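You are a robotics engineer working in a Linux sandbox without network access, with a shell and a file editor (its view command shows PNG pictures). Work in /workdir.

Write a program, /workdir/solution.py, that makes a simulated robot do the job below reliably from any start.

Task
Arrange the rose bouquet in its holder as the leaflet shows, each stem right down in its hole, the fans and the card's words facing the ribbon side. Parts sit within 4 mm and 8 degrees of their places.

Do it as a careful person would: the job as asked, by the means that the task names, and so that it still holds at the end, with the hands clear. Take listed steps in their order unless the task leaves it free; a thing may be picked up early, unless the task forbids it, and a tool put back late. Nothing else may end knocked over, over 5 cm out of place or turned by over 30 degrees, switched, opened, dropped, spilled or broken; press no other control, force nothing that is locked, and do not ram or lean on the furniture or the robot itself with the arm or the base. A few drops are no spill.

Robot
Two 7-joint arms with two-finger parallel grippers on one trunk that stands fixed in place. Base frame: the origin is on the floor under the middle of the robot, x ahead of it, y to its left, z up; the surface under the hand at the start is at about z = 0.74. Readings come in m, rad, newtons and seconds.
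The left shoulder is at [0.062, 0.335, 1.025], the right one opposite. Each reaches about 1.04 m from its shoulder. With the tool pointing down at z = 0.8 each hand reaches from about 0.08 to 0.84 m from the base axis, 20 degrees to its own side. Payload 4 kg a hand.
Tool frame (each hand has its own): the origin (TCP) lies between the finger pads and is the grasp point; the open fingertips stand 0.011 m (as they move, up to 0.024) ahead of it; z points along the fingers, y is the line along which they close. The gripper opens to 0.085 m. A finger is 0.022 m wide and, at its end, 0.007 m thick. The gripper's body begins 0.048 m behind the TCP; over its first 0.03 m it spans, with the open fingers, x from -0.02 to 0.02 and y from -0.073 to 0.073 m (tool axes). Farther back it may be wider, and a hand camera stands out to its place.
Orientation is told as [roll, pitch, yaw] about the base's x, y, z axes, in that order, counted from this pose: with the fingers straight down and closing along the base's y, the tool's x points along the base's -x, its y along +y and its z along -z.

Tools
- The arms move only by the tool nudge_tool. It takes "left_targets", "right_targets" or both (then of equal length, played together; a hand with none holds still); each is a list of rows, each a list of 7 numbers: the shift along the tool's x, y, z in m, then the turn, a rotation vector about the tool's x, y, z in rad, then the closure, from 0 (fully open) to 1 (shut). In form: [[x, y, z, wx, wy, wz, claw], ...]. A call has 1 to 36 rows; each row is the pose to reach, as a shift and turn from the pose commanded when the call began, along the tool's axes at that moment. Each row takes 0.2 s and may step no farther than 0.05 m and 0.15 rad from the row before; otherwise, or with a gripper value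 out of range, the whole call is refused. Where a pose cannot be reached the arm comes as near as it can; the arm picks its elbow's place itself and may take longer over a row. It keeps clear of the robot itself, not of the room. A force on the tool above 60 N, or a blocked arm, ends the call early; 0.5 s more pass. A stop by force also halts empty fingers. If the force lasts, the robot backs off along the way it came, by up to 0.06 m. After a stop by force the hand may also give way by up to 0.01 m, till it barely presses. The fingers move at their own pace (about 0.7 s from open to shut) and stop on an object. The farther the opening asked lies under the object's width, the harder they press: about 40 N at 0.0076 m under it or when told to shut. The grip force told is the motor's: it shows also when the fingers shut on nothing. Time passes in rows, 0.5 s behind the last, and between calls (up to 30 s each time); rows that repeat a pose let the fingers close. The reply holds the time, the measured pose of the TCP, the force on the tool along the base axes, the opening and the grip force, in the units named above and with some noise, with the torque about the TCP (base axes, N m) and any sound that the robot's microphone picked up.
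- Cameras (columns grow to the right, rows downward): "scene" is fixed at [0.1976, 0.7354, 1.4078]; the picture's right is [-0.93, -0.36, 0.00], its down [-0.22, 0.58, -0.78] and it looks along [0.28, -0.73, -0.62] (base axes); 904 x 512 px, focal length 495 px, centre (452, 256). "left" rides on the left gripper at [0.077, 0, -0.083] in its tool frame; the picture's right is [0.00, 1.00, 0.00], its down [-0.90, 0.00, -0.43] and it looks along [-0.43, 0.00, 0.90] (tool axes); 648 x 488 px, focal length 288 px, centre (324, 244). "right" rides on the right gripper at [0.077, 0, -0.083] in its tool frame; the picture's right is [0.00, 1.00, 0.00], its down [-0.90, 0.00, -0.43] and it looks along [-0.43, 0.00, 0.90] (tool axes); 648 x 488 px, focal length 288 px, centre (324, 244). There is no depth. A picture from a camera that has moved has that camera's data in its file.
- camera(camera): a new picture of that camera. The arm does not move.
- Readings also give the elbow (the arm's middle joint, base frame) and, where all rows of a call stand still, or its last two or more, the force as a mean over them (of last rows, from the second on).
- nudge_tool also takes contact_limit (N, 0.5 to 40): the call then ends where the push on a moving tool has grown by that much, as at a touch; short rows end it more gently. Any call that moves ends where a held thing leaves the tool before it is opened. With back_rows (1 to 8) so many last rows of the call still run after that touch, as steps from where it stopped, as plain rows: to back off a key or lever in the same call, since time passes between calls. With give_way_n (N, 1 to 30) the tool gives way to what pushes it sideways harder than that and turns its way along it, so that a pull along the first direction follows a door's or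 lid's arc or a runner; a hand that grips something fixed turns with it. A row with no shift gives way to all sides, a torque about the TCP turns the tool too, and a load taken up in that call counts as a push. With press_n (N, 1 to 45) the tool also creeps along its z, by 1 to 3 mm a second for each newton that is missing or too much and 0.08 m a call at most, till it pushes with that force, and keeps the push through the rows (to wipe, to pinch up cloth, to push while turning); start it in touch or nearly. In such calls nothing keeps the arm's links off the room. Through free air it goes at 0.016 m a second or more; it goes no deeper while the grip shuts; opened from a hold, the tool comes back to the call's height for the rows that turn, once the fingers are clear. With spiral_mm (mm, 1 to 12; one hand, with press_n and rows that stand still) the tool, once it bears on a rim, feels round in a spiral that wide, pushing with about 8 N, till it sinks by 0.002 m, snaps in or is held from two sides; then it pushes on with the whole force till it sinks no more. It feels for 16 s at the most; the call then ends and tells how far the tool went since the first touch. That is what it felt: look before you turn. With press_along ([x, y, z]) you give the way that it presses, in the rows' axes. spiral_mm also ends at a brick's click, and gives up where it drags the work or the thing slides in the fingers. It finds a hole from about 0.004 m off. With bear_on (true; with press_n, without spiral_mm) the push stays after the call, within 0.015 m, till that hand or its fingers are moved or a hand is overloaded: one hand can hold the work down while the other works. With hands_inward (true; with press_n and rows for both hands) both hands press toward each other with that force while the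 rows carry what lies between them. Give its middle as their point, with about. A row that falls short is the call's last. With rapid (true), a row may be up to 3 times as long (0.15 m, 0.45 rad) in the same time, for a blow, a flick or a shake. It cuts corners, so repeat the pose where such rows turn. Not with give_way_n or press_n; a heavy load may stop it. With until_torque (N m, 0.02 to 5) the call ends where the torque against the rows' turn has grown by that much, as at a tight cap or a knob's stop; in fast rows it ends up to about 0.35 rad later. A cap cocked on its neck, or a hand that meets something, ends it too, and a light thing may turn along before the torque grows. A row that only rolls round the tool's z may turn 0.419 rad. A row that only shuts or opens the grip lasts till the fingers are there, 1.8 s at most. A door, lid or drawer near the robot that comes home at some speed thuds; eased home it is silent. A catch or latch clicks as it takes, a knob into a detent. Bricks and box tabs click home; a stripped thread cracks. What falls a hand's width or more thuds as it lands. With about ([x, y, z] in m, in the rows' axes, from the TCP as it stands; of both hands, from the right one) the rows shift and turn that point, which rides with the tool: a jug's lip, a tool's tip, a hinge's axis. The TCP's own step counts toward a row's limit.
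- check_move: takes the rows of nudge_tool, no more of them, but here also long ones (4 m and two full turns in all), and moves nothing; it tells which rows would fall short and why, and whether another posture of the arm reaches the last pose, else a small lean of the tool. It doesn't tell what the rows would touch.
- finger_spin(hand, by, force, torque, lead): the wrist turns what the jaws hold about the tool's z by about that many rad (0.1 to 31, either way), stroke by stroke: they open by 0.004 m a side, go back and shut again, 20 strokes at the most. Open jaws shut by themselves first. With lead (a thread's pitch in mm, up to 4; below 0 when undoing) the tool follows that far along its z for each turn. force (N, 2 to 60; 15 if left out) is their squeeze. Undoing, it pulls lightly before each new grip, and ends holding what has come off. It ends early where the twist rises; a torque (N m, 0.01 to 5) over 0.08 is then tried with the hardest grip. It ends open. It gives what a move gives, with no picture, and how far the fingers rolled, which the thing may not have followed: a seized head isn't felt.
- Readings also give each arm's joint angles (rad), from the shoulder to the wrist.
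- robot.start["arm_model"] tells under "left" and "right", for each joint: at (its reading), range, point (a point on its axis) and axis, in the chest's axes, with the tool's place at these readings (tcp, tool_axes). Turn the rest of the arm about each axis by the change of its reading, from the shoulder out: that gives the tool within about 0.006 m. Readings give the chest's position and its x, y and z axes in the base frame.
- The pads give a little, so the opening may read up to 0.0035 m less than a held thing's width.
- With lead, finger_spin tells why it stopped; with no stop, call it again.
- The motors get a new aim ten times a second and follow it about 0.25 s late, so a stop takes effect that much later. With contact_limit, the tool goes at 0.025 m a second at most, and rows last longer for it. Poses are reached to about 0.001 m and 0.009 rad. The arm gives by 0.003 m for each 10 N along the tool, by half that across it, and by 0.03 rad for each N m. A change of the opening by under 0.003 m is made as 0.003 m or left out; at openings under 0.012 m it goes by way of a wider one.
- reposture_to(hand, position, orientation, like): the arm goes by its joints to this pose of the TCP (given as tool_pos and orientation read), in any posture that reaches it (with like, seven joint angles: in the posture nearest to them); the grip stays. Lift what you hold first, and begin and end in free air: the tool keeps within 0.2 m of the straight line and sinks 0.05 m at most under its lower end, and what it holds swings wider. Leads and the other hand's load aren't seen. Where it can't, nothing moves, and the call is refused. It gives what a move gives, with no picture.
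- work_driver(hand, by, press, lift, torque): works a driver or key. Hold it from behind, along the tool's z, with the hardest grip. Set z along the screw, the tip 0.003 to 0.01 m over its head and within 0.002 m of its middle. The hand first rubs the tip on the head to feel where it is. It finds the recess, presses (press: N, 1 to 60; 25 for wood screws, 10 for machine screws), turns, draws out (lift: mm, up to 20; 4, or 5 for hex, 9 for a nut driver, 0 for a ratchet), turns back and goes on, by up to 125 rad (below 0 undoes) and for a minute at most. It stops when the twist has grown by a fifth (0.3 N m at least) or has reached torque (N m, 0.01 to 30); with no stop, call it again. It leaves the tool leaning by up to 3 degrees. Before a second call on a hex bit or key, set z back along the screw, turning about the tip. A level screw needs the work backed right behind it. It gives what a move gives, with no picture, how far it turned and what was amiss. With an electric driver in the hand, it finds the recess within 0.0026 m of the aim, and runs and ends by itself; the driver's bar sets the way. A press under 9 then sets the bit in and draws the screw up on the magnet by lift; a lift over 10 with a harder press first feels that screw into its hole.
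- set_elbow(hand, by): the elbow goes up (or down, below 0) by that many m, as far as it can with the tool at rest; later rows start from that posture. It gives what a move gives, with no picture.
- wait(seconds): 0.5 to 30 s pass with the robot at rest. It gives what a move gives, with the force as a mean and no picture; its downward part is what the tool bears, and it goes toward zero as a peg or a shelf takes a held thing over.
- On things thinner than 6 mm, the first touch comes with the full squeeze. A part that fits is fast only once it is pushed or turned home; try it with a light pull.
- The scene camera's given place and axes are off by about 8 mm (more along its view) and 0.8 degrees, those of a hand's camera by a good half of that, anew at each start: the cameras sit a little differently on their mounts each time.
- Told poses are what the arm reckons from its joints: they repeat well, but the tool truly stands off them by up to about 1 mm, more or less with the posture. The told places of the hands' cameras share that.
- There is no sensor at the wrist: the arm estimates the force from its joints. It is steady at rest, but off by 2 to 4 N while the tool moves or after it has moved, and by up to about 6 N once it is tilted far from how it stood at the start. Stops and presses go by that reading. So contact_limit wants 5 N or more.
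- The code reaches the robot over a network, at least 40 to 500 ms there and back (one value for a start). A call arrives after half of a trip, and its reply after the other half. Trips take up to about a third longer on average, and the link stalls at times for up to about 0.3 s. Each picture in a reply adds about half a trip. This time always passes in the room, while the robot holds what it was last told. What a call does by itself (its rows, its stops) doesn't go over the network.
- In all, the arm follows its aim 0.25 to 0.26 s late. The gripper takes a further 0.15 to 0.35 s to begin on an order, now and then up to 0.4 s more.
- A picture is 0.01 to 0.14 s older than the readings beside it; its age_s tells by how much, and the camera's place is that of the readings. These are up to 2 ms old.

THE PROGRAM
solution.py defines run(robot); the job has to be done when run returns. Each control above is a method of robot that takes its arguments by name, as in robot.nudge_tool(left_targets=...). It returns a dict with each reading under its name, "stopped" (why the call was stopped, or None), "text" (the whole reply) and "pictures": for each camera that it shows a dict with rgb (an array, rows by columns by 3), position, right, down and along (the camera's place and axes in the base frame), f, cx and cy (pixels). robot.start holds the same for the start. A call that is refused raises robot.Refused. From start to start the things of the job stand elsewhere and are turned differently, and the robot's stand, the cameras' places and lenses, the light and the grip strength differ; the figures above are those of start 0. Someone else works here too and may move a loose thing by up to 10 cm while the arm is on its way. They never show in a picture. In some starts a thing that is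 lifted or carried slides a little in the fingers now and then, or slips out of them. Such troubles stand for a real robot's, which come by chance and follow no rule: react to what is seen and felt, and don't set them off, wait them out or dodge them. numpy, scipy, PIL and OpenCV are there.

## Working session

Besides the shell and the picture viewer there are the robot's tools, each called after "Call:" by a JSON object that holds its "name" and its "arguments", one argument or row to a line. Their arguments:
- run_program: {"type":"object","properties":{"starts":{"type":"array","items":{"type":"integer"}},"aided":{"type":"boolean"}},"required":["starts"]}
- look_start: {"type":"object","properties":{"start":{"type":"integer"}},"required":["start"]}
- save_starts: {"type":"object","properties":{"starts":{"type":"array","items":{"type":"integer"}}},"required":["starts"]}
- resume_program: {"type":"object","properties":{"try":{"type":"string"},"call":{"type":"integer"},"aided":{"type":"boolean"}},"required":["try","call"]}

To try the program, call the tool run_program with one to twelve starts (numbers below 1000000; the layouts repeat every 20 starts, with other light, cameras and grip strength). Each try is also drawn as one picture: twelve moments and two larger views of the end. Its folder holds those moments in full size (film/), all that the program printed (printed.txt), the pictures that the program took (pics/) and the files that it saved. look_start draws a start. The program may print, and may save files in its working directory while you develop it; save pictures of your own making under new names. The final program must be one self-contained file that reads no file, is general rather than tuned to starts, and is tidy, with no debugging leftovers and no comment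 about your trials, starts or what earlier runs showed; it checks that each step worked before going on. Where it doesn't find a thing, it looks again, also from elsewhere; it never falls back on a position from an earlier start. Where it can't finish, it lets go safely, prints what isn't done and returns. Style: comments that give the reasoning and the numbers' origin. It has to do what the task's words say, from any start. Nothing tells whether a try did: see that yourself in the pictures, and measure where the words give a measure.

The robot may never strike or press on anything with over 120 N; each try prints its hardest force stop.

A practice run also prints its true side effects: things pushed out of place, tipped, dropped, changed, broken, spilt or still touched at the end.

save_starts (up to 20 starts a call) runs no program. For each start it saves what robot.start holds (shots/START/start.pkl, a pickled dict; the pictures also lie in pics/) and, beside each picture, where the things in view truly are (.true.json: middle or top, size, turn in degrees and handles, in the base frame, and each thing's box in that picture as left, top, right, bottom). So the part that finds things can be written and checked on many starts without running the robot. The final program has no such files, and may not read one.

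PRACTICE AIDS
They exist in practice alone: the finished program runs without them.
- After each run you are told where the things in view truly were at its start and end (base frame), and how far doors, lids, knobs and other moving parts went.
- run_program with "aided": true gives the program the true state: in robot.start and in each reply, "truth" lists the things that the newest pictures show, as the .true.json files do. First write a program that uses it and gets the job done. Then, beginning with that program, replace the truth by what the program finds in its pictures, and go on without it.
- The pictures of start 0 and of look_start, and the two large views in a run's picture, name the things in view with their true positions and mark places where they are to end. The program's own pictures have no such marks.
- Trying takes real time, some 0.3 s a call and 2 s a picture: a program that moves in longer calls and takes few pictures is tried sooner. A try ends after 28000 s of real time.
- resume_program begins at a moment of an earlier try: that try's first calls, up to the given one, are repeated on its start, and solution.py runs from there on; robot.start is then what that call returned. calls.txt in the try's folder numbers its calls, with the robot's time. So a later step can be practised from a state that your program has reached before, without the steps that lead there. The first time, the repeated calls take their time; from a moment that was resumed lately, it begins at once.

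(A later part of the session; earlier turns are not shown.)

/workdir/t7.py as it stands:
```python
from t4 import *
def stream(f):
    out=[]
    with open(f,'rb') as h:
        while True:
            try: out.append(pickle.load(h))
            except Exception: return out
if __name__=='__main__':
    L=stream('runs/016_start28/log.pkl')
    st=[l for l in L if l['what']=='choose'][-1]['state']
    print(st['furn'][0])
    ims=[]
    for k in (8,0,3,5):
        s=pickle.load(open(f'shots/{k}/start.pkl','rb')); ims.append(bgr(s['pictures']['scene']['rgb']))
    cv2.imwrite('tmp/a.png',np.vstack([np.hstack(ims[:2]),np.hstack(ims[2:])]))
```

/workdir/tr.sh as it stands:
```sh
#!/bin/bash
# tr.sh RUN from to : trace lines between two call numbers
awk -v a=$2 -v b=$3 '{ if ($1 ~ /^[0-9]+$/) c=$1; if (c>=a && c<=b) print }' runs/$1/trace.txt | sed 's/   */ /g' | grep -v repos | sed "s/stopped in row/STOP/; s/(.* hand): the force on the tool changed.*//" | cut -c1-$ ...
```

View /workdir/runs/025_start124/film.png

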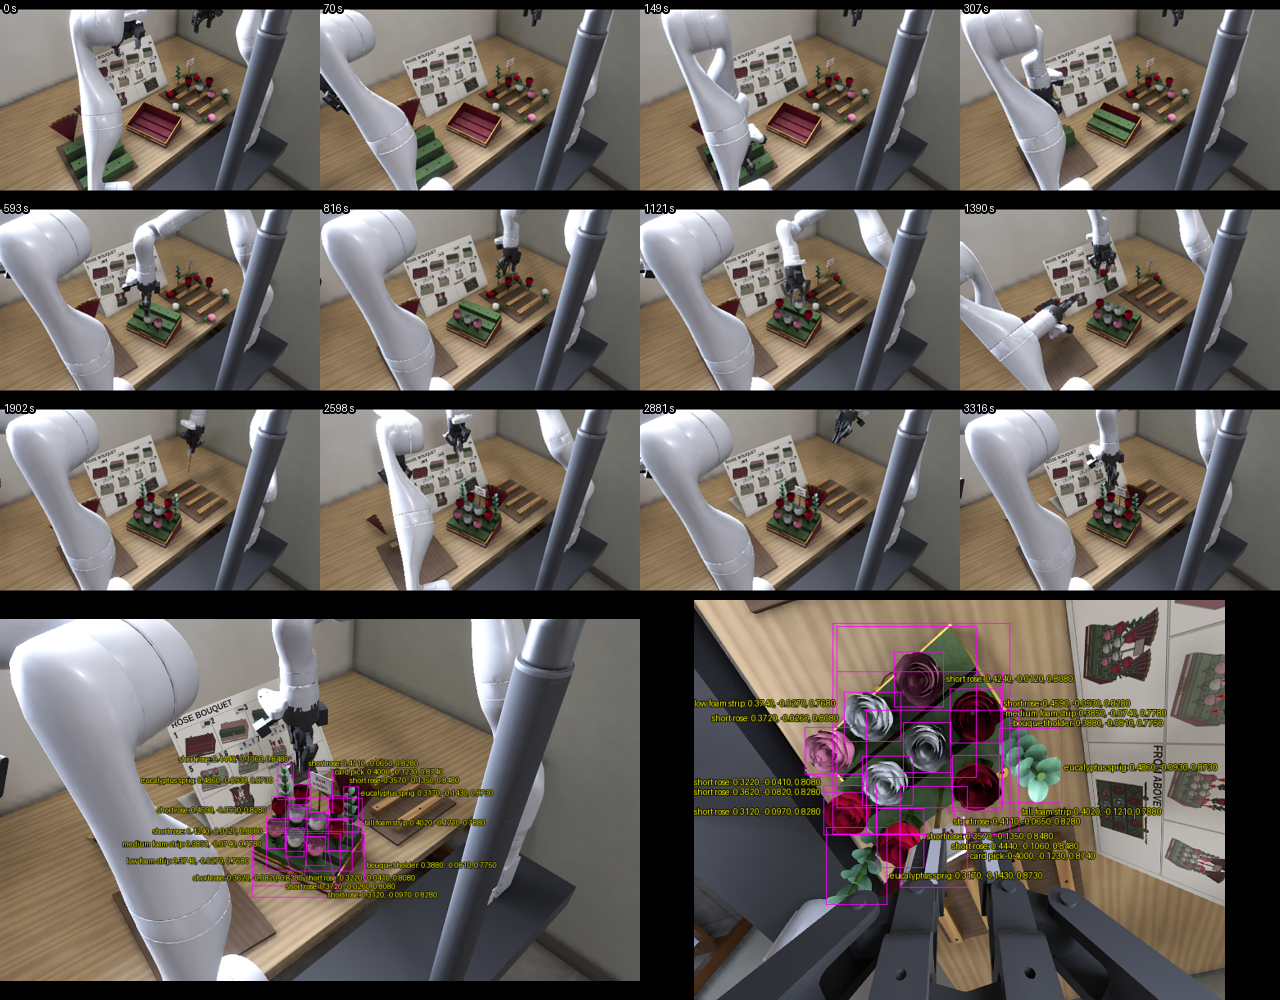

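```bash
cd /workdir && cat src/e_survey.py
```

```text
# ----------------------------------------------------------------------------------------------
# Finding the things in a set of pictures
# ----------------------------------------------------------------------------------------------

WOOD_TINT = np.array([0.18, -0.28])      # the table's log(red / green) and log(blue / green) in white light
NEUTRAL = 128                            # evidence is kept in bytes, from 0 (against) to 255 (for)
STEM_AXES = np.array([frame(way) for way in sphere(1500)])      # 5 degrees apart
FALLEN_AXES = np.array([frame(way, np.cross(Z, way)) for way in sphere(9000) if abs(way[2]) < 0.8])      # 2 degrees apart, x level


def ramp(values, zero, one):
    return np.clip((values - zero) / (one - zero), 0, 1)


def tints(view):
    """log(red / green), log(blue / green) and the brightness: the first two don't change in a shadow."""
    light = cv2.GaussianBlur(view.rgb.astype(np.float32), (0, 0), 0.7) + 4
    red, green, blue = cv2.split(np.log(light))
    return red - green - view.arm.cast[0], blue - green - view.arm.cast[1], light.max(2)


def balance(arm, views):
    """Finds the camera's colour cast from the table, which fills most of each picture."""
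    arm.cast, found = np.zeros(2, np.float32), []
    for view in views:
        red, blue, bright = (part[:280] for part in tints(view))
        wood = (red > 0.05) & (red < 0.45) & (blue < -0.13) & (blue > -0.7) & (bright > 100) & (bright < 245)
        if wood.sum() > 5000:
            found.append([np.median(red[wood]), np.median(blue[wood])])
    if found:
        arm.cast = (np.median(found, 0) - WOOD_TINT).astype(np.float32)


def cover(view, solids, margin):
    """The pixels that the solids cover, and a margin round them."""
    mask, to_camera = np.zeros(view.rgb.shape[:2], np.uint8), inverse(view.place)
    for solid in solids:
        points = solid.skin(max(solid.half.min() * 0.7, solid.half.max() / 6) if solid.is_round else 0.06)
        points = points[carry(to_camera, points)[:, 2] > 0.02]
        if len(points) > 2:
            cv2.fillConvexPoly(mask, cv2.convexHull(np.round(view.project(points)).astype(np.int32)), 1)
    return cv2.dilate(mask, np.ones((2 * margin + 1,) * 2, np.uint8)) > 0


def crimson_share(red, blue, bright):
    return ramp(red, 0.3, 0.5) * ramp(blue, -0.4, -0.25) * ramp(bright, 14, 30)


def colour_evidence(view):
    """For each colour a map of what each pixel says about a thing of that colour being in line with it.

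    Bare wood speaks against it. Another colour does so only weakly, since that may be a thing in front,
    and green hardly at all, since every rose is partly behind its own leaves.
    """
    red, blue, bright = tints(view)
    lit = ramp(bright, 14, 30)
    pale = ramp(np.abs(red - 0.03), 0.13, 0.08) * ramp(blue, -0.19, -0.11) * ramp(bright, 30, 50)
    green = ramp(red, 0.06, -0.16) * ramp(blue, -0.1, -0.2) * lit
    shares = {
        "green": green,
        "sage": green * ramp(blue, -0.52, -0.36),
        "red": ramp(red, 0.8, 1.4) * lit,
        "crimson": crimson_share(red, blue, bright),
        "pink": ramp(blue - 0.15 * red, -0.12, 0) * ramp(red, 0.06, 0.16) * ramp(red, 1.1, 0.8) * ramp(bright, 35, 55),
        "white": pale,
        "gold": ramp(blue + red, -0.22, -0.5) * ramp(red, -0.08, 0.02) * lit,
    }
    wood = ramp(red, 0, 0.1) * ramp(red, 0.55, 0.4) * ramp(blue, -0.1, -0.17) * ramp(bright, 25, 45)
    against = np.maximum(wood, 0.3 - 0.22 * green)
    maps = {colour: share - (1 - share) * against for colour, share in shares.items()}
    maps["wood"] = 2 * ramp(blue - red, -0.26, -0.36) * wood - np.maximum(wood, ramp(blue - red, -0.36, -0.26))
    pine = np.log(bright) - 2 * blue             # the rails are lighter and yellower than their board
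    maps["pine"] = wood * np.clip(3 * (pine - cv2.blur(pine * wood, (45, 45)) / (cv2.blur(wood, (45, 45)) + 1e-3)), -1, 1)
    hidden = cover(view, view.robot_parts, 7)
    return {colour: (NEUTRAL + 127 * layer * ~hidden).astype(np.uint8) for colour, layer in maps.items()}


def change_evidence(views, contrast):
    """For pictures from a camera that stood still: maps of what is in one of them and not in most others.
    What is crimson is kept apart, since the narrow end of a fan's leaf would pass for its stick."""
    logs = np.log(np.array([cv2.GaussianBlur(view.rgb, (0, 0), 0.6) for view in views], np.float32) + 12)
    changes = logs - np.median(logs, 0)
    changes -= np.median(changes[:, ::8, ::8], (1, 2), keepdims=True)      # the exposure may differ
    leaves = [crimson_share(*tints(view)) for view in views]
    return [{"change": (255 * ramp(change / contrast, 0.22, 1) * (1 - leaf)).astype(np.uint8), "crimson": (255 * leaf).astype(np.uint8)}
            for change, leaf in zip(length(changes), leaves)]


class Survey:
    """Pictures of one state of the table. A thing is where its marks meet their colours in all of them."""

    def __init__(self, views, maps=None, firm=()):
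        self.views = views
        self.firm = list(firm)      # the solids that a flower may lie on, and can't lie in
        self.maps = maps or [colour_evidence(view) for view in views]
        self.blurred = {}
        self.random = np.random.default_rng(0)

    def of(self, thing, solids):
        """The part of the survey that has a free sight of the thing past these solids."""
        chosen = [n for n, view in enumerate(self.views) if view.sees(thing.middle, solids)]
        return Survey([self.views[n] for n in chosen], [self.maps[n] for n in chosen], self.firm)

    def draft(self):
        """A copy, in which things can be explained away for the time being."""
        return Survey(self.views, [{colour: layer.copy() for colour, layer in maps.items()} for maps in self.maps], self.firm)

    def confine(self, table):
        """Leaves only what is seen against the table: walls and floor are as pale as a white rose."""
        top = Solid.box((0.004, TABLE_DEPTH - 0.01), (0.01, TABLE_WIDTH - 0.01), (0, 0.001)).at(table.place)
        self.blurred = {}
        for view, maps in zip(self.views, self.maps):
            beyond = ~cover(view, [top], 0)
            for layer in maps.values():
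                layer[beyond] = NEUTRAL

    def explain(self, solids, colours, margin=2, hides_wood=False):
        """Takes what a known thing shows out of the evidence, so that nothing else is built on it."""
        self.blurred = {}
        for view, maps in zip(self.views, self.maps):
            mask = np.flatnonzero(cover(view, solids, margin))
            for colour, layer in maps.items():
                part = layer.ravel()[mask]
                known = NEUTRAL if colour in colours else np.maximum(part, NEUTRAL)
                layer.ravel()[mask] = known if hides_wood else np.where(part < 50, part, known)

    def explain_leaflet(self, leaflet):
        self.explain([picture.at(leaflet.place) for picture in LEAFLET_PRINT], LEAFLET.colours, 2, True)
        self.explain(leaflet.solids(), {"white"}, 3, True)

    def sample(self, colour, blur, points):
        """The evidence of each view at the points (two leading axes), from -1 to 1. In a coarse search,
        with much blur, votes against count little: they would drown thin things."""
        lowest = 100 if blur >= 2 and colour not in ("wood", "pine") else 0
        points, votes = points.astype(np.float32), np.full((len(self.views),) + points.shape[:2], NEUTRAL, np.uint8)
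        probes = points.reshape(-1, 3)[::points.size // 300 + 1]
        for number, view in enumerate(self.views):
            if view.shows(probes).any():
                key = number, colour, blur
                if key not in self.blurred:
                    self.blurred[key] = cv2.GaussianBlur(np.maximum(self.maps[number][colour], lowest), (0, 0), blur)
                votes[number] = cv2.remap(self.blurred[key], view.project(points), None, cv2.INTER_LINEAR, borderValue=NEUTRAL)
        return (votes.astype(np.float32) - NEUTRAL) / 127

    def votes(self, mark, blur, places):
        """What each view says of each point of a mark, at each pose. A flat mark seen edge on tells nothing."""
        votes = self.sample(mark.colour, blur, carry(places, mark.points))
        if mark.flat:
            sights = unit(np.array([view.eye for view in self.views])[:, None] - carry(places, mark.points.mean(0)))
            votes *= ramp(np.abs((sights * places[:, :3, 1]).sum(-1, keepdims=True)), 0.08, 0.35)
        return votes

    def rate(self, marks, blur, places):
        """How well each pose suits a thing with these marks: the sum of the views' votes."""
        return np.concatenate([sum(mark.weight * self.votes(mark, blur, part).mean(2).sum(0) for mark in marks)
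                               for part in np.array_split(places, len(places) // 1500 + 1)]) / sum(abs(mark.weight) for mark in marks)

    def agreement(self, marks, place):
        """How far the pixels that say anything about the thing are for it, from -1 to 1."""
        votes = [mark.weight * self.votes(mark, 0.3, place[None]) for mark in marks]
        said = sum(np.abs(vote).mean((1, 2)).sum() + 0.3 * abs(mark.weight) for mark, vote in zip(marks, votes))
        return float(sum(vote.mean((1, 2)).sum() for vote in votes) / said)

    def verdict(self, kind, marks, place):
        """The score of a thing. That of a part on a stem is told by its top, for which the stem can vouch
        if the top is half hidden."""
        if not kind.bare:
            return self.agreement(marks, place)
        top = self.agreement(marks[:1], place)
        stem = ramp(self.agreement(marks[1:], place), 0.6, 0.85) if marks[1:] else 0
        return max(top, min(2 * top + 0.4 * stem, self.agreement(marks[:2], place)))

    def refine(self, kind, place, shift, twist, marks=None, about=None):
        """Climbs from a pose to the best one near by. `shift` and `twist` are the first steps along
        and about the base's axes; a zero keeps that freedom fixed."""
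        marks, about = marks or kind.marks, kind.middle if about is None else about
        spread = np.diag(np.r_[np.ones(3) * shift, np.ones(3) * twist])
        ground = [solid for solid in self.firm if kind.bare and solid.distance(carry(place, kind.middle)) < 0.04]
        for blur in [2.5] * 4 + [1] * 7:
            steps = self.random.normal(size=(100, 6)) @ spread
            steps[0] = 0
            pivot = carry(place, about)
            places = pose(pivot + steps[:, :3], turn(steps[:, 3:])) @ shifted(place, -pivot)
            sunk = -clearance(carry(places, marks[0].points[::2]), ground, 0)
            best = steps[np.argsort(self.rate(marks, blur, places) - 300 * sunk)[-12:]]
            step = best.mean(0)
            place = pose(pivot + step[:3], turn(step[3:])) @ shifted(place, -pivot)
            sizes, ways = np.linalg.eigh(0.35 * spread.T @ spread + 0.65 * best.T @ best / len(best))
            spread = (ways * np.sqrt(np.maximum(sizes, 0))).T
        return Thing(kind, place, self.verdict(kind, marks, place))

    def best_of(self, fits, marks=None):
        fits = [fit for fit in fits if fit]
        if not fits:
            return None
        ratings = self.rate(marks or fits[0].kind.marks, 1, np.array([fit.place for fit in fits]))
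        # What is seen often gathers many votes even if it only half fits, so the score counts too.
        return fits[np.argmax([max(rating, 0.01) * fit.score * abs(fit.score) for rating, fit in zip(ratings, fits)])]

    def peaks(self, colour, heights, blur, apart, count):
        """The points within the arms' reach where most pictures agree on a colour."""
        points = lattice(np.arange(0.2, 0.88, 0.007), np.arange(-0.8, 0.72, 0.007), heights)
        strength = np.concatenate([self.sample(colour, blur, part[None]).sum(0)[0]
                                   for part in np.array_split(points, len(points) // 20000 + 1)])
        points, strength, found = points[strength > 0], strength[strength > 0], []
        while len(points) and len(found) < count:
            found.append(points[np.argmax(strength)])
            keep = length(points - found[-1]) > apart
            points, strength = points[keep], strength[keep]
        return np.reshape(found, (-1, 3))

    def find_level(self, kind, spots, yaws, blur, tries=4):
        """The best fit of a thing that stands level, from a search over these spots and turns."""
        if not len(spots):
            return None
        places = pose(spots[:, None], turn(np.outer(yaws, Z))).reshape(-1, 4, 4)
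        coarse = [replace(mark, points=mark.points[::len(mark.points) // 20 + 1]) for mark in kind.marks]
        ratings, fits = self.rate(coarse, blur, places), []
        for _ in range(tries):
            best = places[np.argmax(ratings)]
            fits.append(self.refine(kind, best, [0.006, 0.006, 0], [0, 0, 0.05]))
            ratings[(length(places[:, :3, 3] - best[:3, 3]) < 0.03) & (places[:, :3, 0] @ best[:3, 0] > 0.9)] = -np.inf
        return self.best_of(fits)

    def stood(self, thing, holes):
        """The thing fitted anew with its tip in the hole under it, or None if it can't be standing in one."""
        gaps = length((holes + thing.kind.middle - thing.middle) * [1, 1, thing.kind in ROSES])
        if gaps.min() > 0.022:
            return None
        kind, place = thing.kind, pose(holes[np.argmin(gaps)], frame(Z, thing.place[:3, 0]))
        # Against green foam a stem tells nothing, and no hole has more than 8 degrees of play.
        fit = self.refine(kind, place, 0, [0.03, 0.03, 0.05], kind.marks[:1] if kind in ROSES else None, 0 * Z)
        place = fit.place if fit.axis[2] > np.cos(8 * DEG) else place
        return Thing(kind, place, self.verdict(kind, kind.marks, place), standing=True)

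    def oddness(self, kind, places, heads):
        """What speaks against each pose of a flower, in votes: a stem that runs through a firm thing or
        through one of these heads, and less, one whose lower half rests on nothing."""
        stems = carry(places, np.outer(np.linspace(0, kind.size - 0.035, 9), Z))
        through = sum(length(stems - head).min(1) < 0.014 for head in heads)
        return (10 * ramp(clearance(stems, self.firm, 0), -0.004, -0.010) + 5 * through
                + len(self.views) / 12 * ramp(clearance(stems[:, :6], self.firm, 0.03), 0.012, 0.028))

    def pointing(self, thing, marks, heads, known=()):
        """A flower whose middle is known, fitted in the likeliest of its directions, or a known one. Next
        to a thin stem the first search is coarse, so several of its results are followed up."""
        kind, starts = thing.kind, list(known)
        places = pose(thing.middle - STEM_AXES @ kind.middle, STEM_AXES)
        ratings = self.rate(marks, 2, places) - self.oddness(kind, places, heads)
        for _ in range(4):
            starts.append(places[np.argmax(ratings)])
            ratings[STEM_AXES[:, :, 2] @ starts[-1][:3, 2] > np.cos(11 * DEG)] = -np.inf
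< truncated lines 255-331 >
        fits += [self.refine(kind, laid(fit.middle, FALLEN_AXES, marks, 1.5), 0.002, 0.02, marks) for fit in fits]
        fits = [self.refine(kind, fit.place, 0.002, 0.03, marks) for fit in fits]
        # Much that is white or red could pass for the sheet, but has no gold in the right place.
        return self.best_of([fit for fit in fits if self.agreement(gold, fit.place) > 0.25], marks)

    def find_heads(self, kind, count, holes):
        """Rose heads of a colour. Each one is taken out of the evidence before the next is sought."""
        colour = kind.marks[0].colour
        ball = [Mark(colour, 1, sphere(40) * 0.0165 + kind.middle), Mark(colour, 0.3, sphere(8) * 0.007 + kind.middle)]
        heads = []
        for _ in range(count):
            places = pose(self.peaks(colour, np.arange(0.758, 0.92, 0.009), 5, 0.014, 10) - kind.middle)
            best = places[np.argsort(self.rate(ball, 2, places))[-3:]] if len(places) else []
            head = self.best_of([self.refine(kind, place, 0.004, 0, ball) for place in best], ball)
            if not head or head.score < 0.1:
                break
            heads.append(self.stood(head, holes) or head)
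            # Where the light is strong, a pink head looks white.
            self.explain([Solid.rod(0.0195, 0.078, 0.110).at(head.place)], {colour, "white"}, 0)
        return heads

    def find_stems(self, heads, middles):
        """Gives each head its stem. The clearest comes first, so that it can be explained before the next."""
        def guess(head):
            return self.pointing(head, head.kind.marks[1:3], middles[length(middles - head.middle) > 0.001])

        for head in sorted(heads, key=lambda head: -guess(head)[1]):
            yield guess(head)[0]

    def find_sprig(self, holes, heads):
        fits = []
        for spot in self.peaks("sage", np.arange(0.755, 0.95, 0.009), 3, 0.025, 5):
            fit = self.refit(self.pointing(Thing(EUCALYPTUS, pose(spot - EUCALYPTUS.middle)), EUCALYPTUS.marks, heads)[0])
            fits.append(self.stood(fit, holes) if abs(fit.axis[2]) > 0.95 else fit)       # it can be upright only in a hole
        fits = [fit for fit in fits if fit and fit.score > 0]
        return max(fits, default=None, key=lambda fit: self.rate(EUCALYPTUS.marks, 1, fit.place[None]) * fit.score
                   - (not fit.standing) * self.oddness(EUCALYPTUS, fit.place[None], heads))

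    def find_upright_strip(self, kind, holes):
        """A strip by the row of holes in its top."""
        own, best, found = np.array(STRIP_HOLES[kind]), 1.5, None
        for (a, b), (first, second) in itertools.product(itertools.combinations(holes, 2), itertools.combinations(own, 2)):
            if abs(second - first - length(b - a)) < 0.002:
                gaps = length((a + np.outer(own - first, unit(b - a)))[:, None] - holes)
                met = gaps.min(1) < 0.004
                along, middle = np.polyfit(own[met], holes[gaps.argmin(1)[met]], 1)
                place = pose(middle, frame(Z - along * along[2], along))
                # A part of a longer row has holes where this strip would have none.
                on_it = (np.abs(carry(inverse(place), holes)) < [0.115, 0.005, 0.005]).all(1).sum()
                score = self.agreement(kind.marks, place)
                merit = 2 * met.sum() - on_it + 6 * (score - 0.8)
                if merit > best and middle[2] - kind.size > TABLE - 0.005:
                    best, found = merit, Thing(kind, place, score)
        return found

    def find_toppled_strip(self, kind, known):
        """A strip by its outline: near a known pose or level on any face if that fits, or else leaning on something."""
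        centre, half = kind.solids[0].place[:3, 3], kind.solids[0].half
        spots = self.peaks("green", np.arange(0.762, 0.86, 0.012), 7, 0.012, 30)
        if not len(spots):
            return None
        fits, yaws = [], spun(np.arange(0, 180, 8) * DEG)
        coarse = [replace(mark, points=mark.points[::4]) for mark in kind.marks]
        for up, height in zip(np.eye(3), half):
            places = pose(np.array([[*spot[:2], ground + height] for spot in spots for ground in (TABLE, BOARD)]))
            places = (places[:, None] @ yaws @ pose(axes=frame(up).T) @ pose(-centre)).reshape(-1, 4, 4)
            fits.append(self.refine(kind, places[np.argmax(self.rate(coarse, 3, places))], [0.008, 0.008, 0.002], [0, 0, 0.06], about=centre))
        leaning = (pose(spots[:4])[:, None] @ pose(axes=Rotation.random(800, 0).as_matrix()) @ pose(-centre)).reshape(-1, 4, 4)
        starts = [fit.place for fit in fits] + list(leaning[np.argsort(self.rate(coarse, 3, leaning))[-3:]])
        level = self.best_of(fits)
        free = [self.refine(kind, self.refine(kind, place, 0.008, 0.15, about=centre).place, 0.002, 0.04, about=centre) for place in starts]
        free = self.best_of([fit for fit in free if clearance(fit.solids()[0].skin(0.02)[None], self.firm)[0] > -0.006])
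        kept = self.best_of([self.refine(kind, place, 0.001, 0.01, about=centre) for place in known])
        fit = max([(fit.score + odds, fit) for fit, odds in ((kept, 0.05), (level, 0), (free, -0.05)) if fit], key=lambda pair: pair[0])[1]
        # Its top is the face that shows holes; if none does, it is the lowest one.
        rolls = np.arange(0, 2 * np.pi, np.pi / 2 if half[1] == half[2] else np.pi)
        places = fit.place @ pose(centre, turn(np.outer(rolls, X))) @ pose(-centre)
        votes = -1.5 * places[:, 2, 2]
        for view in self.views:
            holes, dots = view.project(carry(places, np.outer(STRIP_HOLES[kind], X))), dark_dots(view)
            facing = np.einsum("ni,ni->n", unit(view.eye - places[:, :3, 3]), places[:, :3, 2]) > 0.1
            votes += facing * (length(holes[:, :, None] - dots).min(2, initial=99) < 6).sum(1)
        return replace(fit, place=places[np.argmax(votes)])

    def words_in_front(self, card):
        """Above zero if the card's words are on the side that this pose takes for its front, below
        zero if they are on the other. They vary the brightness by a tenth and more; its back is blank."""
        points, vote = carry(card, lattice(np.linspace(-0.018, 0.018, 24), 0, np.linspace(0.129, 0.151, 14))), 0
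        for view in self.views:
            facing = unit(points.mean(0) - view.eye) @ card[:3, 1]
            if abs(facing) > 0.25 and view.sees(points.mean(0), []):
                grey = cv2.remap(view.rgb[..., 1], view.project(points[None].astype(np.float32)), None, cv2.INTER_LINEAR)
                vote += facing * np.clip(grey.std() / (grey.mean() + 1) - 0.05, -0.04, 0.04)
        return vote

    def find_held(self, kind, hold, grip):
        """The pose of a held part from its bare stem, in maps of change that are placed in the tool's frame.

        The arms disagree by up to 3 mm on where the hand is. That shifts the stem to the same side
        in all pictures, whereas its true offset turns with the wrist; so both are found together.
        """
        gripped = grip.place[2, 3] + grip.place[2, 2] * (fingertip(grip.width) - 0.011)
        seen = min(kind.bare - 0.006, gripped - 0.012, 0.08)
        marks = [Mark("change", 1, sleeve(0, 0.005, seen, 6)), Mark("change", -0.6, sleeve(0.006, 0.002, seen - 0.005, 6)),
                 Mark("change", 0.2, sleeve(0, 0.001, 0.006, 1)), Mark("change", -0.2, sleeve(0, -0.006, -0.001, 1))]
        if kind is FAN:
            marks += [Mark("crimson", 0.5, sleeve(0, 0.044, 0.054, 2)), Mark("crimson", -0.5, sleeve(0, 0.032, 0.042, 2))]
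        pivot = carry(hold, gripped * Z)      # it can only have pivoted in the grip
        places = pose(pivot, turn(lattice(np.arange(-12, 13, 1.5), np.arange(-45, 46, 1.5), 0) * DEG)) @ shifted(hold, -pivot)
        middle, fits = self.views[0].middle, []
        aside = unit(np.subtract(*self.views[0].project(np.outer([0, 0.1], Z))))[::-1] * [1, -1]
        for pixels in range(-6, 7):
            for view in self.views:
                view.middle = middle + pixels * aside
            best = places[np.argmax(self.rate(marks[:2], 2, places))]
            slides = best @ pose(np.outer(np.arange(-0.02, 0.02, 0.002), Z))
            best = slides[np.argmax(self.rate(marks, 1, slides))]
            for shift, twist in ((0.0015, 0.03), (0.0005, 0.01)):
                best = self.refine(kind, best, shift, twist, marks, seen / 2 * Z).place
            # All pictures but one must show the stem end at the same point.
            before, beyond = (self.sample("change", 0.7, carry(best[None], sleeve(0, *span, 1))).mean((1, 2)) > 0
                              for span in ((0.003, 0.009), (-0.009, -0.003)))
            score = self.agreement(marks[:1], best) * ((before & ~beyond).sum() >= len(self.views) - 1)
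            # The stem tells nothing of the turn about itself; the pads set that.
            fits.append((self.rate(marks, 1, best[None])[0], Thing(kind, pose(best[:3, 3], frame(best[:3, 2], hold[:3, 0])), score)))
        return max(fits, key=lambda fit: fit[0])[1]

    def holes(self):
        """The places of the dark dots on green that three or more pictures agree on."""
        rays = []
        for view, maps in zip(self.views, self.maps):
            dots = dark_dots(view)
            round_about = cv2.blur(maps["green"], (13, 13))[dots[:, 1].astype(int), dots[:, 0].astype(int)]
            rays.append(view.rays(dots[round_about > 200]))
        eyes, guesses = np.array([view.eye for view in self.views]), [np.zeros((0, 3))]
        for i, k in itertools.combinations(range(len(eyes)), 2):
            a, b = np.repeat(rays[i], len(rays[k]), 0), np.tile(rays[k], (len(rays[i]), 1))
            normal = np.cross(a, b)
            reach = (np.cross(eyes[k] - eyes[i], b) * normal).sum(1) / np.maximum(length(normal), 0.01) ** 2
            points = eyes[i] + a * reach[:, None]
            meet = (np.abs(unit(normal) @ (eyes[k] - eyes[i])) < 0.003) & (length(normal) > 0.2)
            guesses.append(points[meet & (points[:, 2] > TABLE) & (points[:, 2] < 0.9)])
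        guesses, found = np.vstack(guesses), []
        while len(guesses):
            misses = [np.c_[length(np.cross((guesses - eye)[:, None], ways)), np.ones(len(guesses))]
                      for eye, ways in zip(eyes, rays)]
            support = np.maximum(1 - (np.array([miss.min(1) for miss in misses]) / 0.004) ** 2, 0)
            best = np.argmax(support.sum(0))
            if support[:, best].sum() < 2.3:
                break
            seen = [(n, np.argmin(misses[n][best])) for n in np.flatnonzero(support[:, best])]
            found.append(meeting_point([eyes[n] for n, _ in seen], [rays[n][m] for n, m in seen]))
            for n, m in seen:
                rays[n] = np.delete(rays[n], m, 0)
            guesses = guesses[support.sum(0) >= 2.3]
        return np.reshape(found, (-1, 3))


def held_strip_pitch(view, hold):
    """How far a held strip has pivoted, from the way the two edges of its top run together. None if
    they don't run along the pads: an edge can get lost against another strip."""
    light = np.log(cv2.GaussianBlur(view.rgb, (0, 0), 1).astype(np.float32) + 12)
    ends = view.project(carry(hold, np.outer([-0.092, 0.092], X)))
    rows, edges = np.linspace(*np.clip(ends[:, 1], 0, 420), 130).astype(int), []
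    for side in (-1, 1):
        columns = int(view.middle[0]) + side * np.arange(12, 150)
        steps = length(np.gradient(light[rows][:, columns], axis=1))
        first = np.argmax(steps > 0.07, 1)[:, None]
        weights = steps ** 2 * (np.abs(np.arange(len(columns)) - first - 1) <= 3) + 1e-9
        edge = weights @ columns / weights.sum(1)
        misses = np.abs(np.polyval(siegelslopes(edge, rows), rows) - edge)
        on_line = misses <= max(1, np.median(misses))
        ends = np.polyval(np.polyfit(rows[on_line], edge[on_line], 1), rows[[0, -1]])
        edges.append(view.rays(np.column_stack([ends, rows[[0, -1]]])))
    axis = unit(np.cross(np.cross(*edges[0]), np.cross(*edges[1])))
    if abs(axis[1]) > 0.01:
        return None
    return np.arctan(np.cross(hold[:3, 0], axis)[1] / (hold[:3, 0] @ axis))


def find_held_strip(view, kind, hold):
    """The pose of a held strip from its holes and edges, in a picture of the holding hand that is
    placed in the tool's frame. The strip can only have slid and pivoted between the pads."""
    holes, dots, pitch = np.outer(STRIP_HOLES[kind], X), dark_dots(view, 25), held_strip_pitch(view, hold)
    likely, spread = ([0, 0, 0], [0.01, 0.01, 0.15]) if pitch is None else ([0, 0, pitch], [0.01, 0.01, 0.03])

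    def misses(moves):
        """Each hole's distance from the nearest dot in pixels, and how unlikely the move is."""
        places = pose(moves[..., :1] * X + moves[..., 1:2] * Z, turn(moves[..., 2:] * Y)) @ hold
        gaps = length(view.project(carry(places, holes))[..., None, :] - dots).min(-1, initial=8)
        return np.concatenate([gaps, (moves - likely) / spread], -1), places

    moves = lattice(np.arange(-0.02, 0.0201, 0.001), np.arange(-0.016, 0.0121, 0.001), np.arange(-30, 31, 2) * DEG)
    best = moves[np.argmin(length(misses(moves)[0]))]
    gaps, place = misses(least_squares(lambda move: misses(move)[0], best, x_scale=[0.001, 0.001, 0.02]).x)
    return Thing(kind, place, float((gaps[:len(holes)] < 5).sum() >= 2))


def meeting_point(eyes, rays):
    """The point nearest to all these sight lines."""
    across = np.eye(3) - np.einsum("ni,nj->nij", rays, rays)
    return np.linalg.lstsq(across.sum(0), np.einsum("nij,nj->i", across, eyes), rcond=None)[0]


def dark_dots(view, largest=15):
    """The centres of dark spots that are lighter on all sides and under so many pixels across: holes."""
    grey = view.rgb[..., 1].astype(np.float32) + 4
    core = cv2.GaussianBlur(grey, (0, 0), 1.2)
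    ground = cv2.morphologyEx(cv2.GaussianBlur(grey, (0, 0), 0.8), cv2.MORPH_CLOSE,
                              cv2.getStructuringElement(cv2.MORPH_ELLIPSE, (largest, largest)))
    depth = 1 - core / ground
    labels, _ = ndimage.label(depth > 0.5 * np.maximum(cv2.dilate(depth, np.ones((9, 9))), 0.3))
    dots = []
    for number, (rows, columns) in enumerate(ndimage.find_objects(labels), 1):
        inside = min(rows.start, columns.start) > 3 and rows.stop < len(grey) - 3 and columns.stop < grey.shape[1] - 3
        high, wide = rows.stop - rows.start, columns.stop - columns.start
        if not inside or min(high, wide) < 2 or max(high, wide) > min(largest - 1, 2.5 * min(high, wide)):
            continue
        window = np.s_[rows.start - 2:rows.stop + 2, columns.start - 2:columns.stop + 2]
        peak = depth[window][labels[window] == number].max()
        if peak > 0.25 and np.isin(labels[window], (0, number)).all():
            row, column = ndimage.center_of_mass(np.maximum(depth[window] - 0.3 * peak, 0))
            dots.append([columns.start - 2 + column, rows.start - 2 + row])
    return np.reshape(dots, (-1, 2))
```

```bash
cd /workdir && cat crop.py rp.py pics.py; python3 pics.py 025_start124 1276 1279 1282 1285 1288 1291 1294 1297 1300 1303 -n 4 -s 0.6
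```

```text
from ev import *
def crops(V,p,half=50,s=2,n=5,things=(),extra=None,most=10):
    ims=[]
    for k,v in sorted(enumerate(V),key=lambda kv:length(kv[1].eye-p)):
        if v.sees(np.array(p,float),[]) and len(ims)<most:
            u=np.round(v.project(np.array(p,float))).astype(int)
            im=draw(v,things,s) if extra is None else cv2.resize(extra(k,v),None,fx=s,fy=s)
            im=cv2.copyMakeBorder(im,*[half*s]*4,cv2.BORDER_CONSTANT); im=im[u[1]*s:(u[1]+2*half)*s,u[0]*s:(u[0]+2*half)*s].copy()
            cv2.putText(im,str(k),(2,12),0,0.45,(0,255,255)); ims.append(im)
    return ims+[ims[0]*0]*(-len(ims)%n)
from t7 import *
class Run:
    def __init__(s,name):
        s.name=name; s.k=int(name.split('start')[1]); s.L=stream(f'/workdir/runs/{name}/log.pkl'); s.snaps={l['call']:l for l in s.L if l['what']=='snap'}
        s.byn={l['n']:l for l in s.snaps.values()}
        s.files=[f for f in sorted(glob.glob(f'/workdir/runs/{name}/pics/*.png')) if not f.split('/')[-1].startswith('000')]
        s.files.sort(key=lambda f:int(f.split('/')[-1].split('_')[0]))
        s.c=Cell(FakeRobot(s.k))
        for l in s.snaps.values(): a=getattr(s.c,l['side']); a.mount,a.cast=l['mount'],l['cast']
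    def view(s,l):
        v=View(dict(l['pic'],rgb=cv2.imread(s.files[l['n']-1])[...,::-1].copy()),getattr(s.c,l['side']),[Solid(*p) for p in l['parts']]); v.call=l['call']; v.n=l['n']; v.snap=l; return v
    def views(s,calls): return [s.view(s.snaps[c]) for c in calls]
    def get(s,what,call): return next(l for l in s.L if l['what']==what and l['call']>=call)
    def all(s,what): return [l for l in s.L if l['what']==what]
    def of(s,l): return [s.view(s.byn[n]) for n in l['views']]
    def cell(s,l):
        """the cell in the state of this dump"""
        st=l['state']; sc=s.c.scene=Scene(); f=lambda t: t and Thing(KINDS[t[0]],t[1].copy(),*t[2:])
        sc.table,sc.leaflet,sc.rack,sc.holder=map(f,st['furn']); sc.loose=[f(t) for t in st['loose']]; sc.stands=[Solid(p,FAN_STAND.half) for p in st['stands']]
        for slot,(m,t) in zip(sc.slots,st['slots']): slot.mouth,slot.part=m.copy(),f(t)
        sn=s.snaps[max(c for c in s.snaps if c<=l['call'])]
        for a in (s.c.left,s.c.right): setq(a,sn['q'][a.side])
        s.truth=sn['truth']
        return s.c
def show(ims,n=3,s=1,f='tmp/a.png'):
    ims=[cv2.resize(i,None,fx=s,fy=s,interpolation=cv2.INTER_AREA if s<1 else cv2.INTER_CUBIC) for i in ims]; ims+=[ims[0]*0]*(-len(ims)%n)
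    cv2.imwrite('/workdir/'+f,np.vstack([np.hstack(ims[i:i+n]) for i in range(0,len(ims),n)]))
def desc(t): return f'{t.kind.name[:6]}@{t.middle.round(3)} t{np.arccos(min(1,t.axis[2]))/DEG:.0f} s{t.score:.2f}'
"""pics.py RUN call... [-c x0,y0,x1,y1] [-n cols] [-s scale]: montage of the pictures of these calls -> tmp/a.png"""
import sys,glob,cv2,numpy as np
a=sys.argv[1:]; opt={}
for f in ('-c','-n','-s'):
    if f in a: i=a.index(f); opt[f]=a[i+1]; del a[i:i+2]
ims=[]
run=a[0]
for c in a[1:]:
    if 'start' in c: run=c; continue
    calls=[l.split() for l in open(f'/workdir/runs/{run}/calls.txt')]
    n=sum(1 for l in calls if l[0].isdigit() and int(l[0])<=int(c) and 'camera' in l)
    fs=[f for f in sorted(glob.glob(f'/workdir/runs/{run}/pics/*.png')) if not f.split('/')[-1].startswith('000')]
    fs.sort(key=lambda f:int(f.split('/')[-1].split('_')[0])); im=cv2.imread(fs[n-1])
    if '-c' in opt: x0,y0,x1,y1=map(int,opt['-c'].split(',')); im=im[y0:y1,x0:x1]
    s=float(opt.get('-s',1)); im=cv2.resize(im,None,fx=s,fy=s,interpolation=cv2.INTER_CUBIC if s>1 else cv2.INTER_AREA)
    cv2.putText(im,c,(3,14),0,0.5,(0,255,255)); ims.append(im)
n=int(opt.get('-n',4)); ims+=[ims[0]*0]*(-len(ims)%n)
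cv2.imwrite('/workdir/tmp/a.png',np.vstack([np.hstack(ims[i:i+n]) for i in range(0,len(ims),n)]))
```

View /workdir/tmp/a.png

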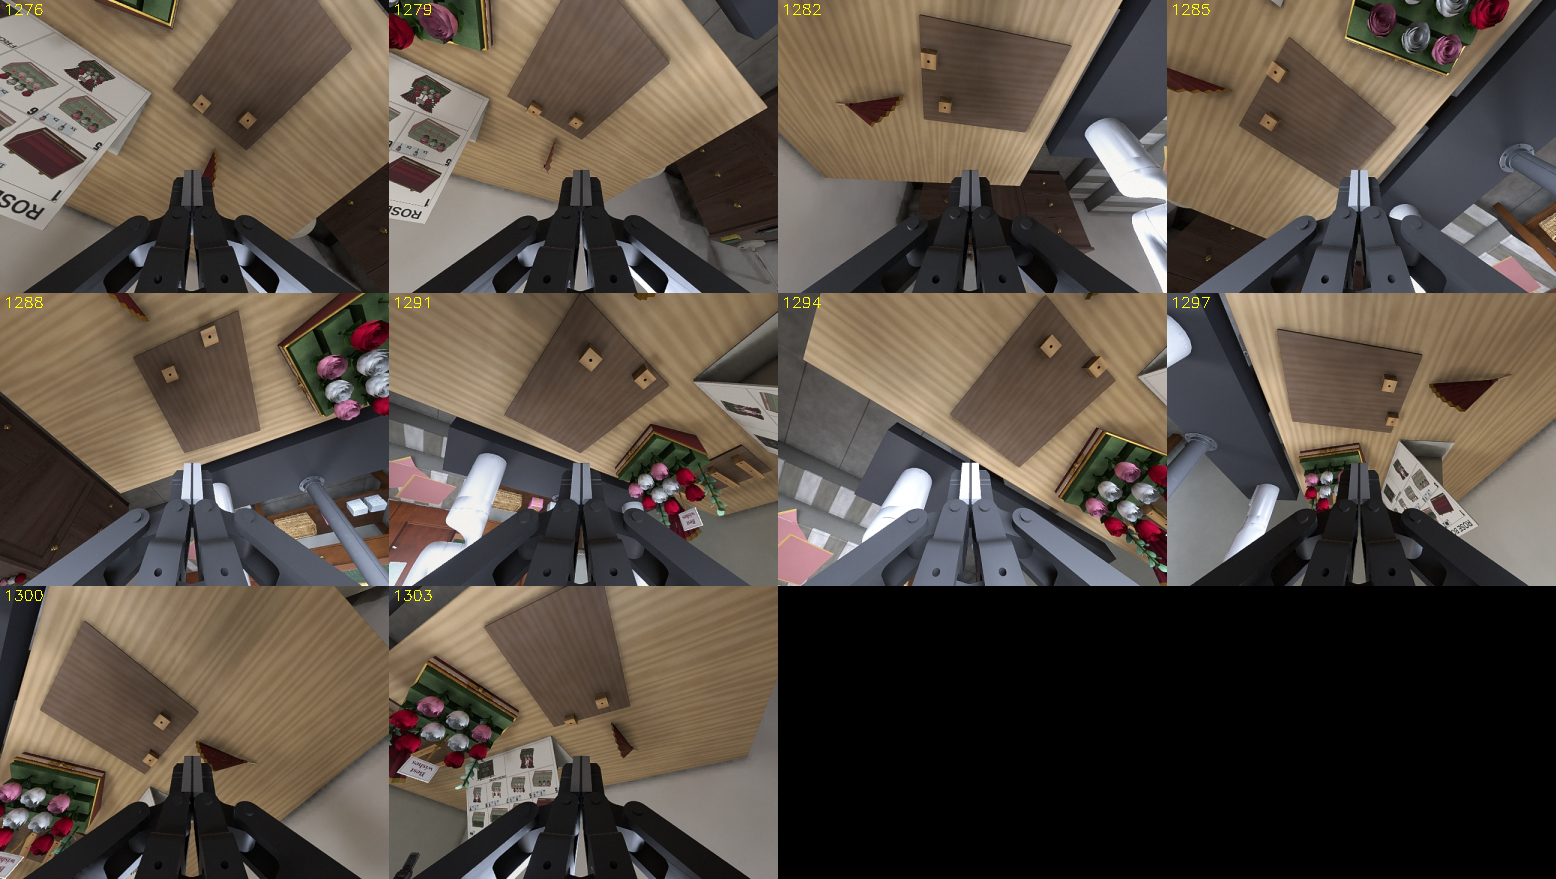

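```bash
cd /workdir && sed -n 253,335p src/e_survey.py; cat tmp/ff.py
```

```text
            starts.append(places[np.argmax(ratings)])
            ratings[STEM_AXES[:, :, 2] @ starts[-1][:3, 2] > np.cos(11 * DEG)] = -np.inf
        fits = [self.refine(kind, place, 0.002, 0.04) for place in starts]
        places = np.array([fit.place for fit in fits])
        merits = self.rate(kind.marks, 0.7, places) - self.oddness(kind, places, heads)
        return fits[np.argmax(merits)], merits.max()

    def slide(self, thing):
        """The best pose along the thing's own axis, with either end first."""
        flips = [thing.place, thing.place @ pose(thing.kind.size * Z, turn(np.pi * X))]
        places = np.vstack([flip @ pose(np.outer(np.arange(-0.09, 0.09, 0.003), Z)) for flip in flips])
        return places[np.argmax(self.rate(thing.kind.marks, 1.5, places))]

    def refit(self, thing, heads=()):
        """A part that is known roughly, fitted anew."""
        kind = thing.kind
        if thing.standing:
            return self.stood(replace(thing, place=pose(thing.place[:3, 3], frame(Z, thing.place[:3, 0]))), thing.place[None, :3, 3])
        fit = self.refine(kind, thing.place, 0.003, 0.04)
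        if kind in ROSES:
            return self.pointing(fit, kind.marks[1:3], heads, [thing.place])[0]
        return self.best_of([fit, self.refine(kind, self.slide(fit), 0.002, 0.02)]) if kind is EUCALYPTUS else fit

    # ---- the single things; each finder returns its best guess, and the score tells how good it is

    def find_table(self):
        spots = lattice(np.arange(0.1, 0.42, 0.01), np.arange(-1, -0.55, 0.01), TABLE)
        return self.find_level(TABLE_TOP, spots, np.arange(-6, 7, 2) * DEG, 4)

    def find_leaflet(self):
        spots = lattice(np.arange(0.45, 0.9, 0.012), np.arange(-0.3, 0.3, 0.03), TABLE)
        return self.find_level(LEAFLET, spots, np.arange(-40, 41, 4) * DEG, 4)

    def find_rack(self):
        spots = lattice(np.arange(0.3, 0.7, 0.009), np.arange(-0.52, -0.05, 0.02), TABLE)
        rack = self.find_level(RACK, spots, np.arange(-24, 25, 4) * DEG, 3)
        return replace(rack, place=self.by_empty_holes(rack.place))

    def by_empty_holes(self, rack):
        """The rack's pose, shifted so that its holes meet the dark dots on the level of its rails."""
        spots = np.vstack([view.on_level(dark_dots(view), BOARD + RACK_DEPTH) for view in self.views])
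        offsets = ((carry(inverse(rack), spots)[:, None] - RACK_HOLES) * [1, 1, 0]).reshape(-1, 3)
        offsets = offsets[(np.abs(offsets) < [0.006, 0.02, 1]).all(1)]
        alike = max(length(offsets[:, None] - offsets) < 0.002, key=sum, default=[])
        return rack @ pose(offsets[alike].mean(0)) if sum(alike) >= 3 else rack

    def find_holder(self):
        spots = self.peaks("crimson", TABLE + 0.02, 22, 0.03, 10)
        spots = (spots[:, None] * [1, 1, 0] + lattice([-0.01, 0.01], [-0.01, 0.01], TABLE)).reshape(-1, 3)
        return self.find_level(HOLDER, spots, np.arange(0, 360, 6) * DEG, 4)

    def find_card(self, holes):
        """The card, standing in one of these holes. It may lean by the play in its hole."""
        leans = [0 * Z] + [0.045 * heading(azimuth) for azimuth in np.arange(6) * np.pi / 3]
        axes = (turn(leans)[:, None] @ turn(np.outer(np.arange(-180, 0, 10) * DEG, Z))).reshape(-1, 3, 3)
        places = pose(holes[:, None], axes)
        ratings = np.array([self.rate(CARD.marks, 2, row) for row in places])
        return self.best_of([replace(self.refine(CARD, places[n, np.argmax(ratings[n])], 0, [0.02, 0.02, 0.08], about=0 * Z), standing=True)
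                             for n in np.argsort(ratings.max(1))[-4:]])

    def find_fan(self):
        """A fan that stands. Both its sides look alike; the one toward the robot is taken as its front."""
        spots = self.peaks("crimson", BOARD + 0.16, 3, 0.009, 300)
        found = self.find_level(FAN, spots - 0.16 * Z, np.arange(-180, 0, 10) * DEG, 2.5, 16)
        return found and replace(self.refine(FAN, found.place, [0.002, 0.002, 0], 0.03), standing=True)

    def find_fallen(self, kind):
        """The card or a fan, lying on the table or across other things: its sheet is about as level as its
        stick allows. The sheet tells where it is, and a finer search for its gold which way it points."""
        def laid(middle, axes, marks, blur):
            places = pose(middle - axes @ kind.middle, axes)
            places = places[places[:, 2, 3] > TABLE - 0.012]
            return places[np.argmax(self.rate(marks, blur, places))]

        sheet, *gold = kind.marks
        spots = self.peaks(sheet.colour, np.arange(0.743, 0.86, 0.009), 3, 0.015, 14)
        fits = [self.refine(kind, laid(spot, FALLEN_AXES[::13], kind.marks, 3), 0.008, 0.08) for spot in spots]
        fits = sorted(fits, key=lambda fit: -self.rate([sheet], 1, fit.place[None])[0])[:5]
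        marks = [sheet] + [replace(mark, weight=3 * mark.weight) for mark in gold]
        fits += [self.refine(kind, laid(fit.middle, FALLEN_AXES, marks, 1.5), 0.002, 0.02, marks) for fit in fits]
        fits = [self.refine(kind, fit.place, 0.002, 0.03, marks) for fit in fits]
        # Much that is white or red could pass for the sheet, but has no gold in the right place.
        return self.best_of([fit for fit in fits if self.agreement(gold, fit.place) > 0.25], marks)
import sys; sys.path.insert(0,'/workdir')
from crop import *
import time
ims=[]
for name,call in (('023_start113',1304),('023_start113',1367),('023_start113',1430),('023_start110',1215),('023_start115',1167),('023_start114',1881),('023_start111',3319)):
    r=Run(name); l=r.get('stock',call); c=r.cell(l); V=r.of(l); t0=time.time()
    sc=c.scene; sc.take_stock(sc.survey(V),[sc.loose[i] for i in l['wanted']])
    sh=[p for p in sc.loose if p.kind in SHEETS and not p.standing]
    print(name,call,[desc(p) for p in sh],{k.name:v for k,v in sc.missing().items()},'%.0fs'%(time.time()-t0),[(t['name'],t['centre']) for t in r.truth if 'card' in t['name']][-1:])
    for p in sh: ims+=crops(V,carry(p.place,0.09*Z),75,2,5,[p],most=5)
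if ims: show(ims,5)
```

```bash
cd /workdir && sed -n '/^ *121[89] /,/^ *1233 /p' runs/025_start124/calls.txt | cut -c1-150; python3 pics.py 025_start124 1227 1229 1231 -n 3 -s 0.8; ./tr.sh 025_start129 1440 1600 170 | grep -v "nudge\|wait" | head -70
```

```text
1218 2113.4 s nudge_tool
1219 2117.0 s nudge_tool
1220 2117.4 s check_move
1221 2119.1 s nudge_tool
1222 2119.4 s check_move
1223 2123.8 s nudge_tool
1224 2124.0 s check_move
1225 2127.9 s nudge_tool
1226 2128.9 s nudge_tool
1227 2129.1 s camera
1228 2132.2 s nudge_tool
1229 2132.4 s camera
1230 2135.5 s nudge_tool
1231 2135.7 s camera
1232 2138.6 s nudge_tool
1233 2139.7 s wait
1440 2590.1 < still_there True 0.00 fan@[0.603 0.345 0.843] t3 s0.88 [0.1s]
1445 2602.3 > gauge_stem 
1465 2632.1 < find_held -0.00 pics [1459, 1461, 1463, 1465] [0.8s]
1465 2632.1 ! SETBACK gauge_stem the stem of the fan is not to be seen in the hand
1465 2632.1 PRINT Setback: the stem of the fan is not to be seen in the hand
1465 2632.1 > gauge_stem 
1480 2649.8 < find_held -0.00 pics [1474, 1476, 1478, 1480] [0.8s]
1480 2649.8 ! SETBACK gauge_stem the stem of the fan is not to be seen in the hand
1480 2649.8 PRINT Setback: the stem of the fan is not to be seen in the hand
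1480 2649.8 > gauge_stem 
1495 2667.5 < find_held -0.00 pics [1489, 1491, 1493, 1495] [0.8s]
1495 2667.5 ! SETBACK gauge_stem the stem of the fan is not to be seen in the hand
1495 2667.5 PRINT Setback: the stem of the fan is not to be seen in the hand
1495 2667.5 > gauge_stem 
1516 2699.4 < find_held -0.00 pics [1510, 1512, 1514, 1516] [0.7s]
1516 2699.4 ! SETBACK gauge_stem the stem of the fan is not to be seen in the hand
1516 2699.4 PRINT Setback: the stem of the fan is not to be seen in the hand
1516 2699.4 > inspect left
1530 2718.1 < follow rack moved False 0.46 pics [1524, 1527, 1530] [0.1s]
1530 2718.1 > gauge_stem 
1547 2746.6 < find_held -0.00 pics [1541, 1543, 1545, 1547] [0.7s]
1547 2746.6 ! SETBACK gauge_stem the stem of the fan is not to be seen in the hand
1547 2746.6 PRINT Setback: the stem of the fan is not to be seen in the hand
1547 2746.6 > gauge_stem 
1562 2764.9 < find_held -0.00 pics [1556, 1558, 1560, 1562] [0.8s]
1562 2764.9 ! SETBACK gauge_stem the stem of the fan is not to be seen in the hand
1562 2764.9 PRINT Setback: the stem of the fan is not to be seen in the hand
1562 2764.9 > gauge_stem 
1574 2779.6 < find_held -0.00 pics [1568, 1570, 1572, 1574] [0.8s]
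1574 2779.6 ! SETBACK gauge_stem the stem of the fan is not to be seen in the hand
1574 2779.6 PRINT Setback: the stem of the fan is not to be seen in the hand
1574 2779.6 > gauge_stem 
1592 2808.5 < find_held -0.00 pics [1586, 1588, 1590, 1592] [0.8s]
1592 2808.5 ! SETBACK gauge_stem the stem of the fan is not to be seen in the hand
1592 2808.5 PRINT Setback: the stem of the fan is not to be seen in the hand
1592 2808.5 > lay_down 
1599 2852.8 > let_go off [ 0.5 -1.1 36.3] mm
```

```bash
cd /workdir && python3 pics.py 025_start124 1227 1229 1231 1231 025_start129 1459 1461 1463 1465 1510 1512 1514 1516 -n 4 -s 1.2 -c 170,0,480,300
```

```text
(no output)
```

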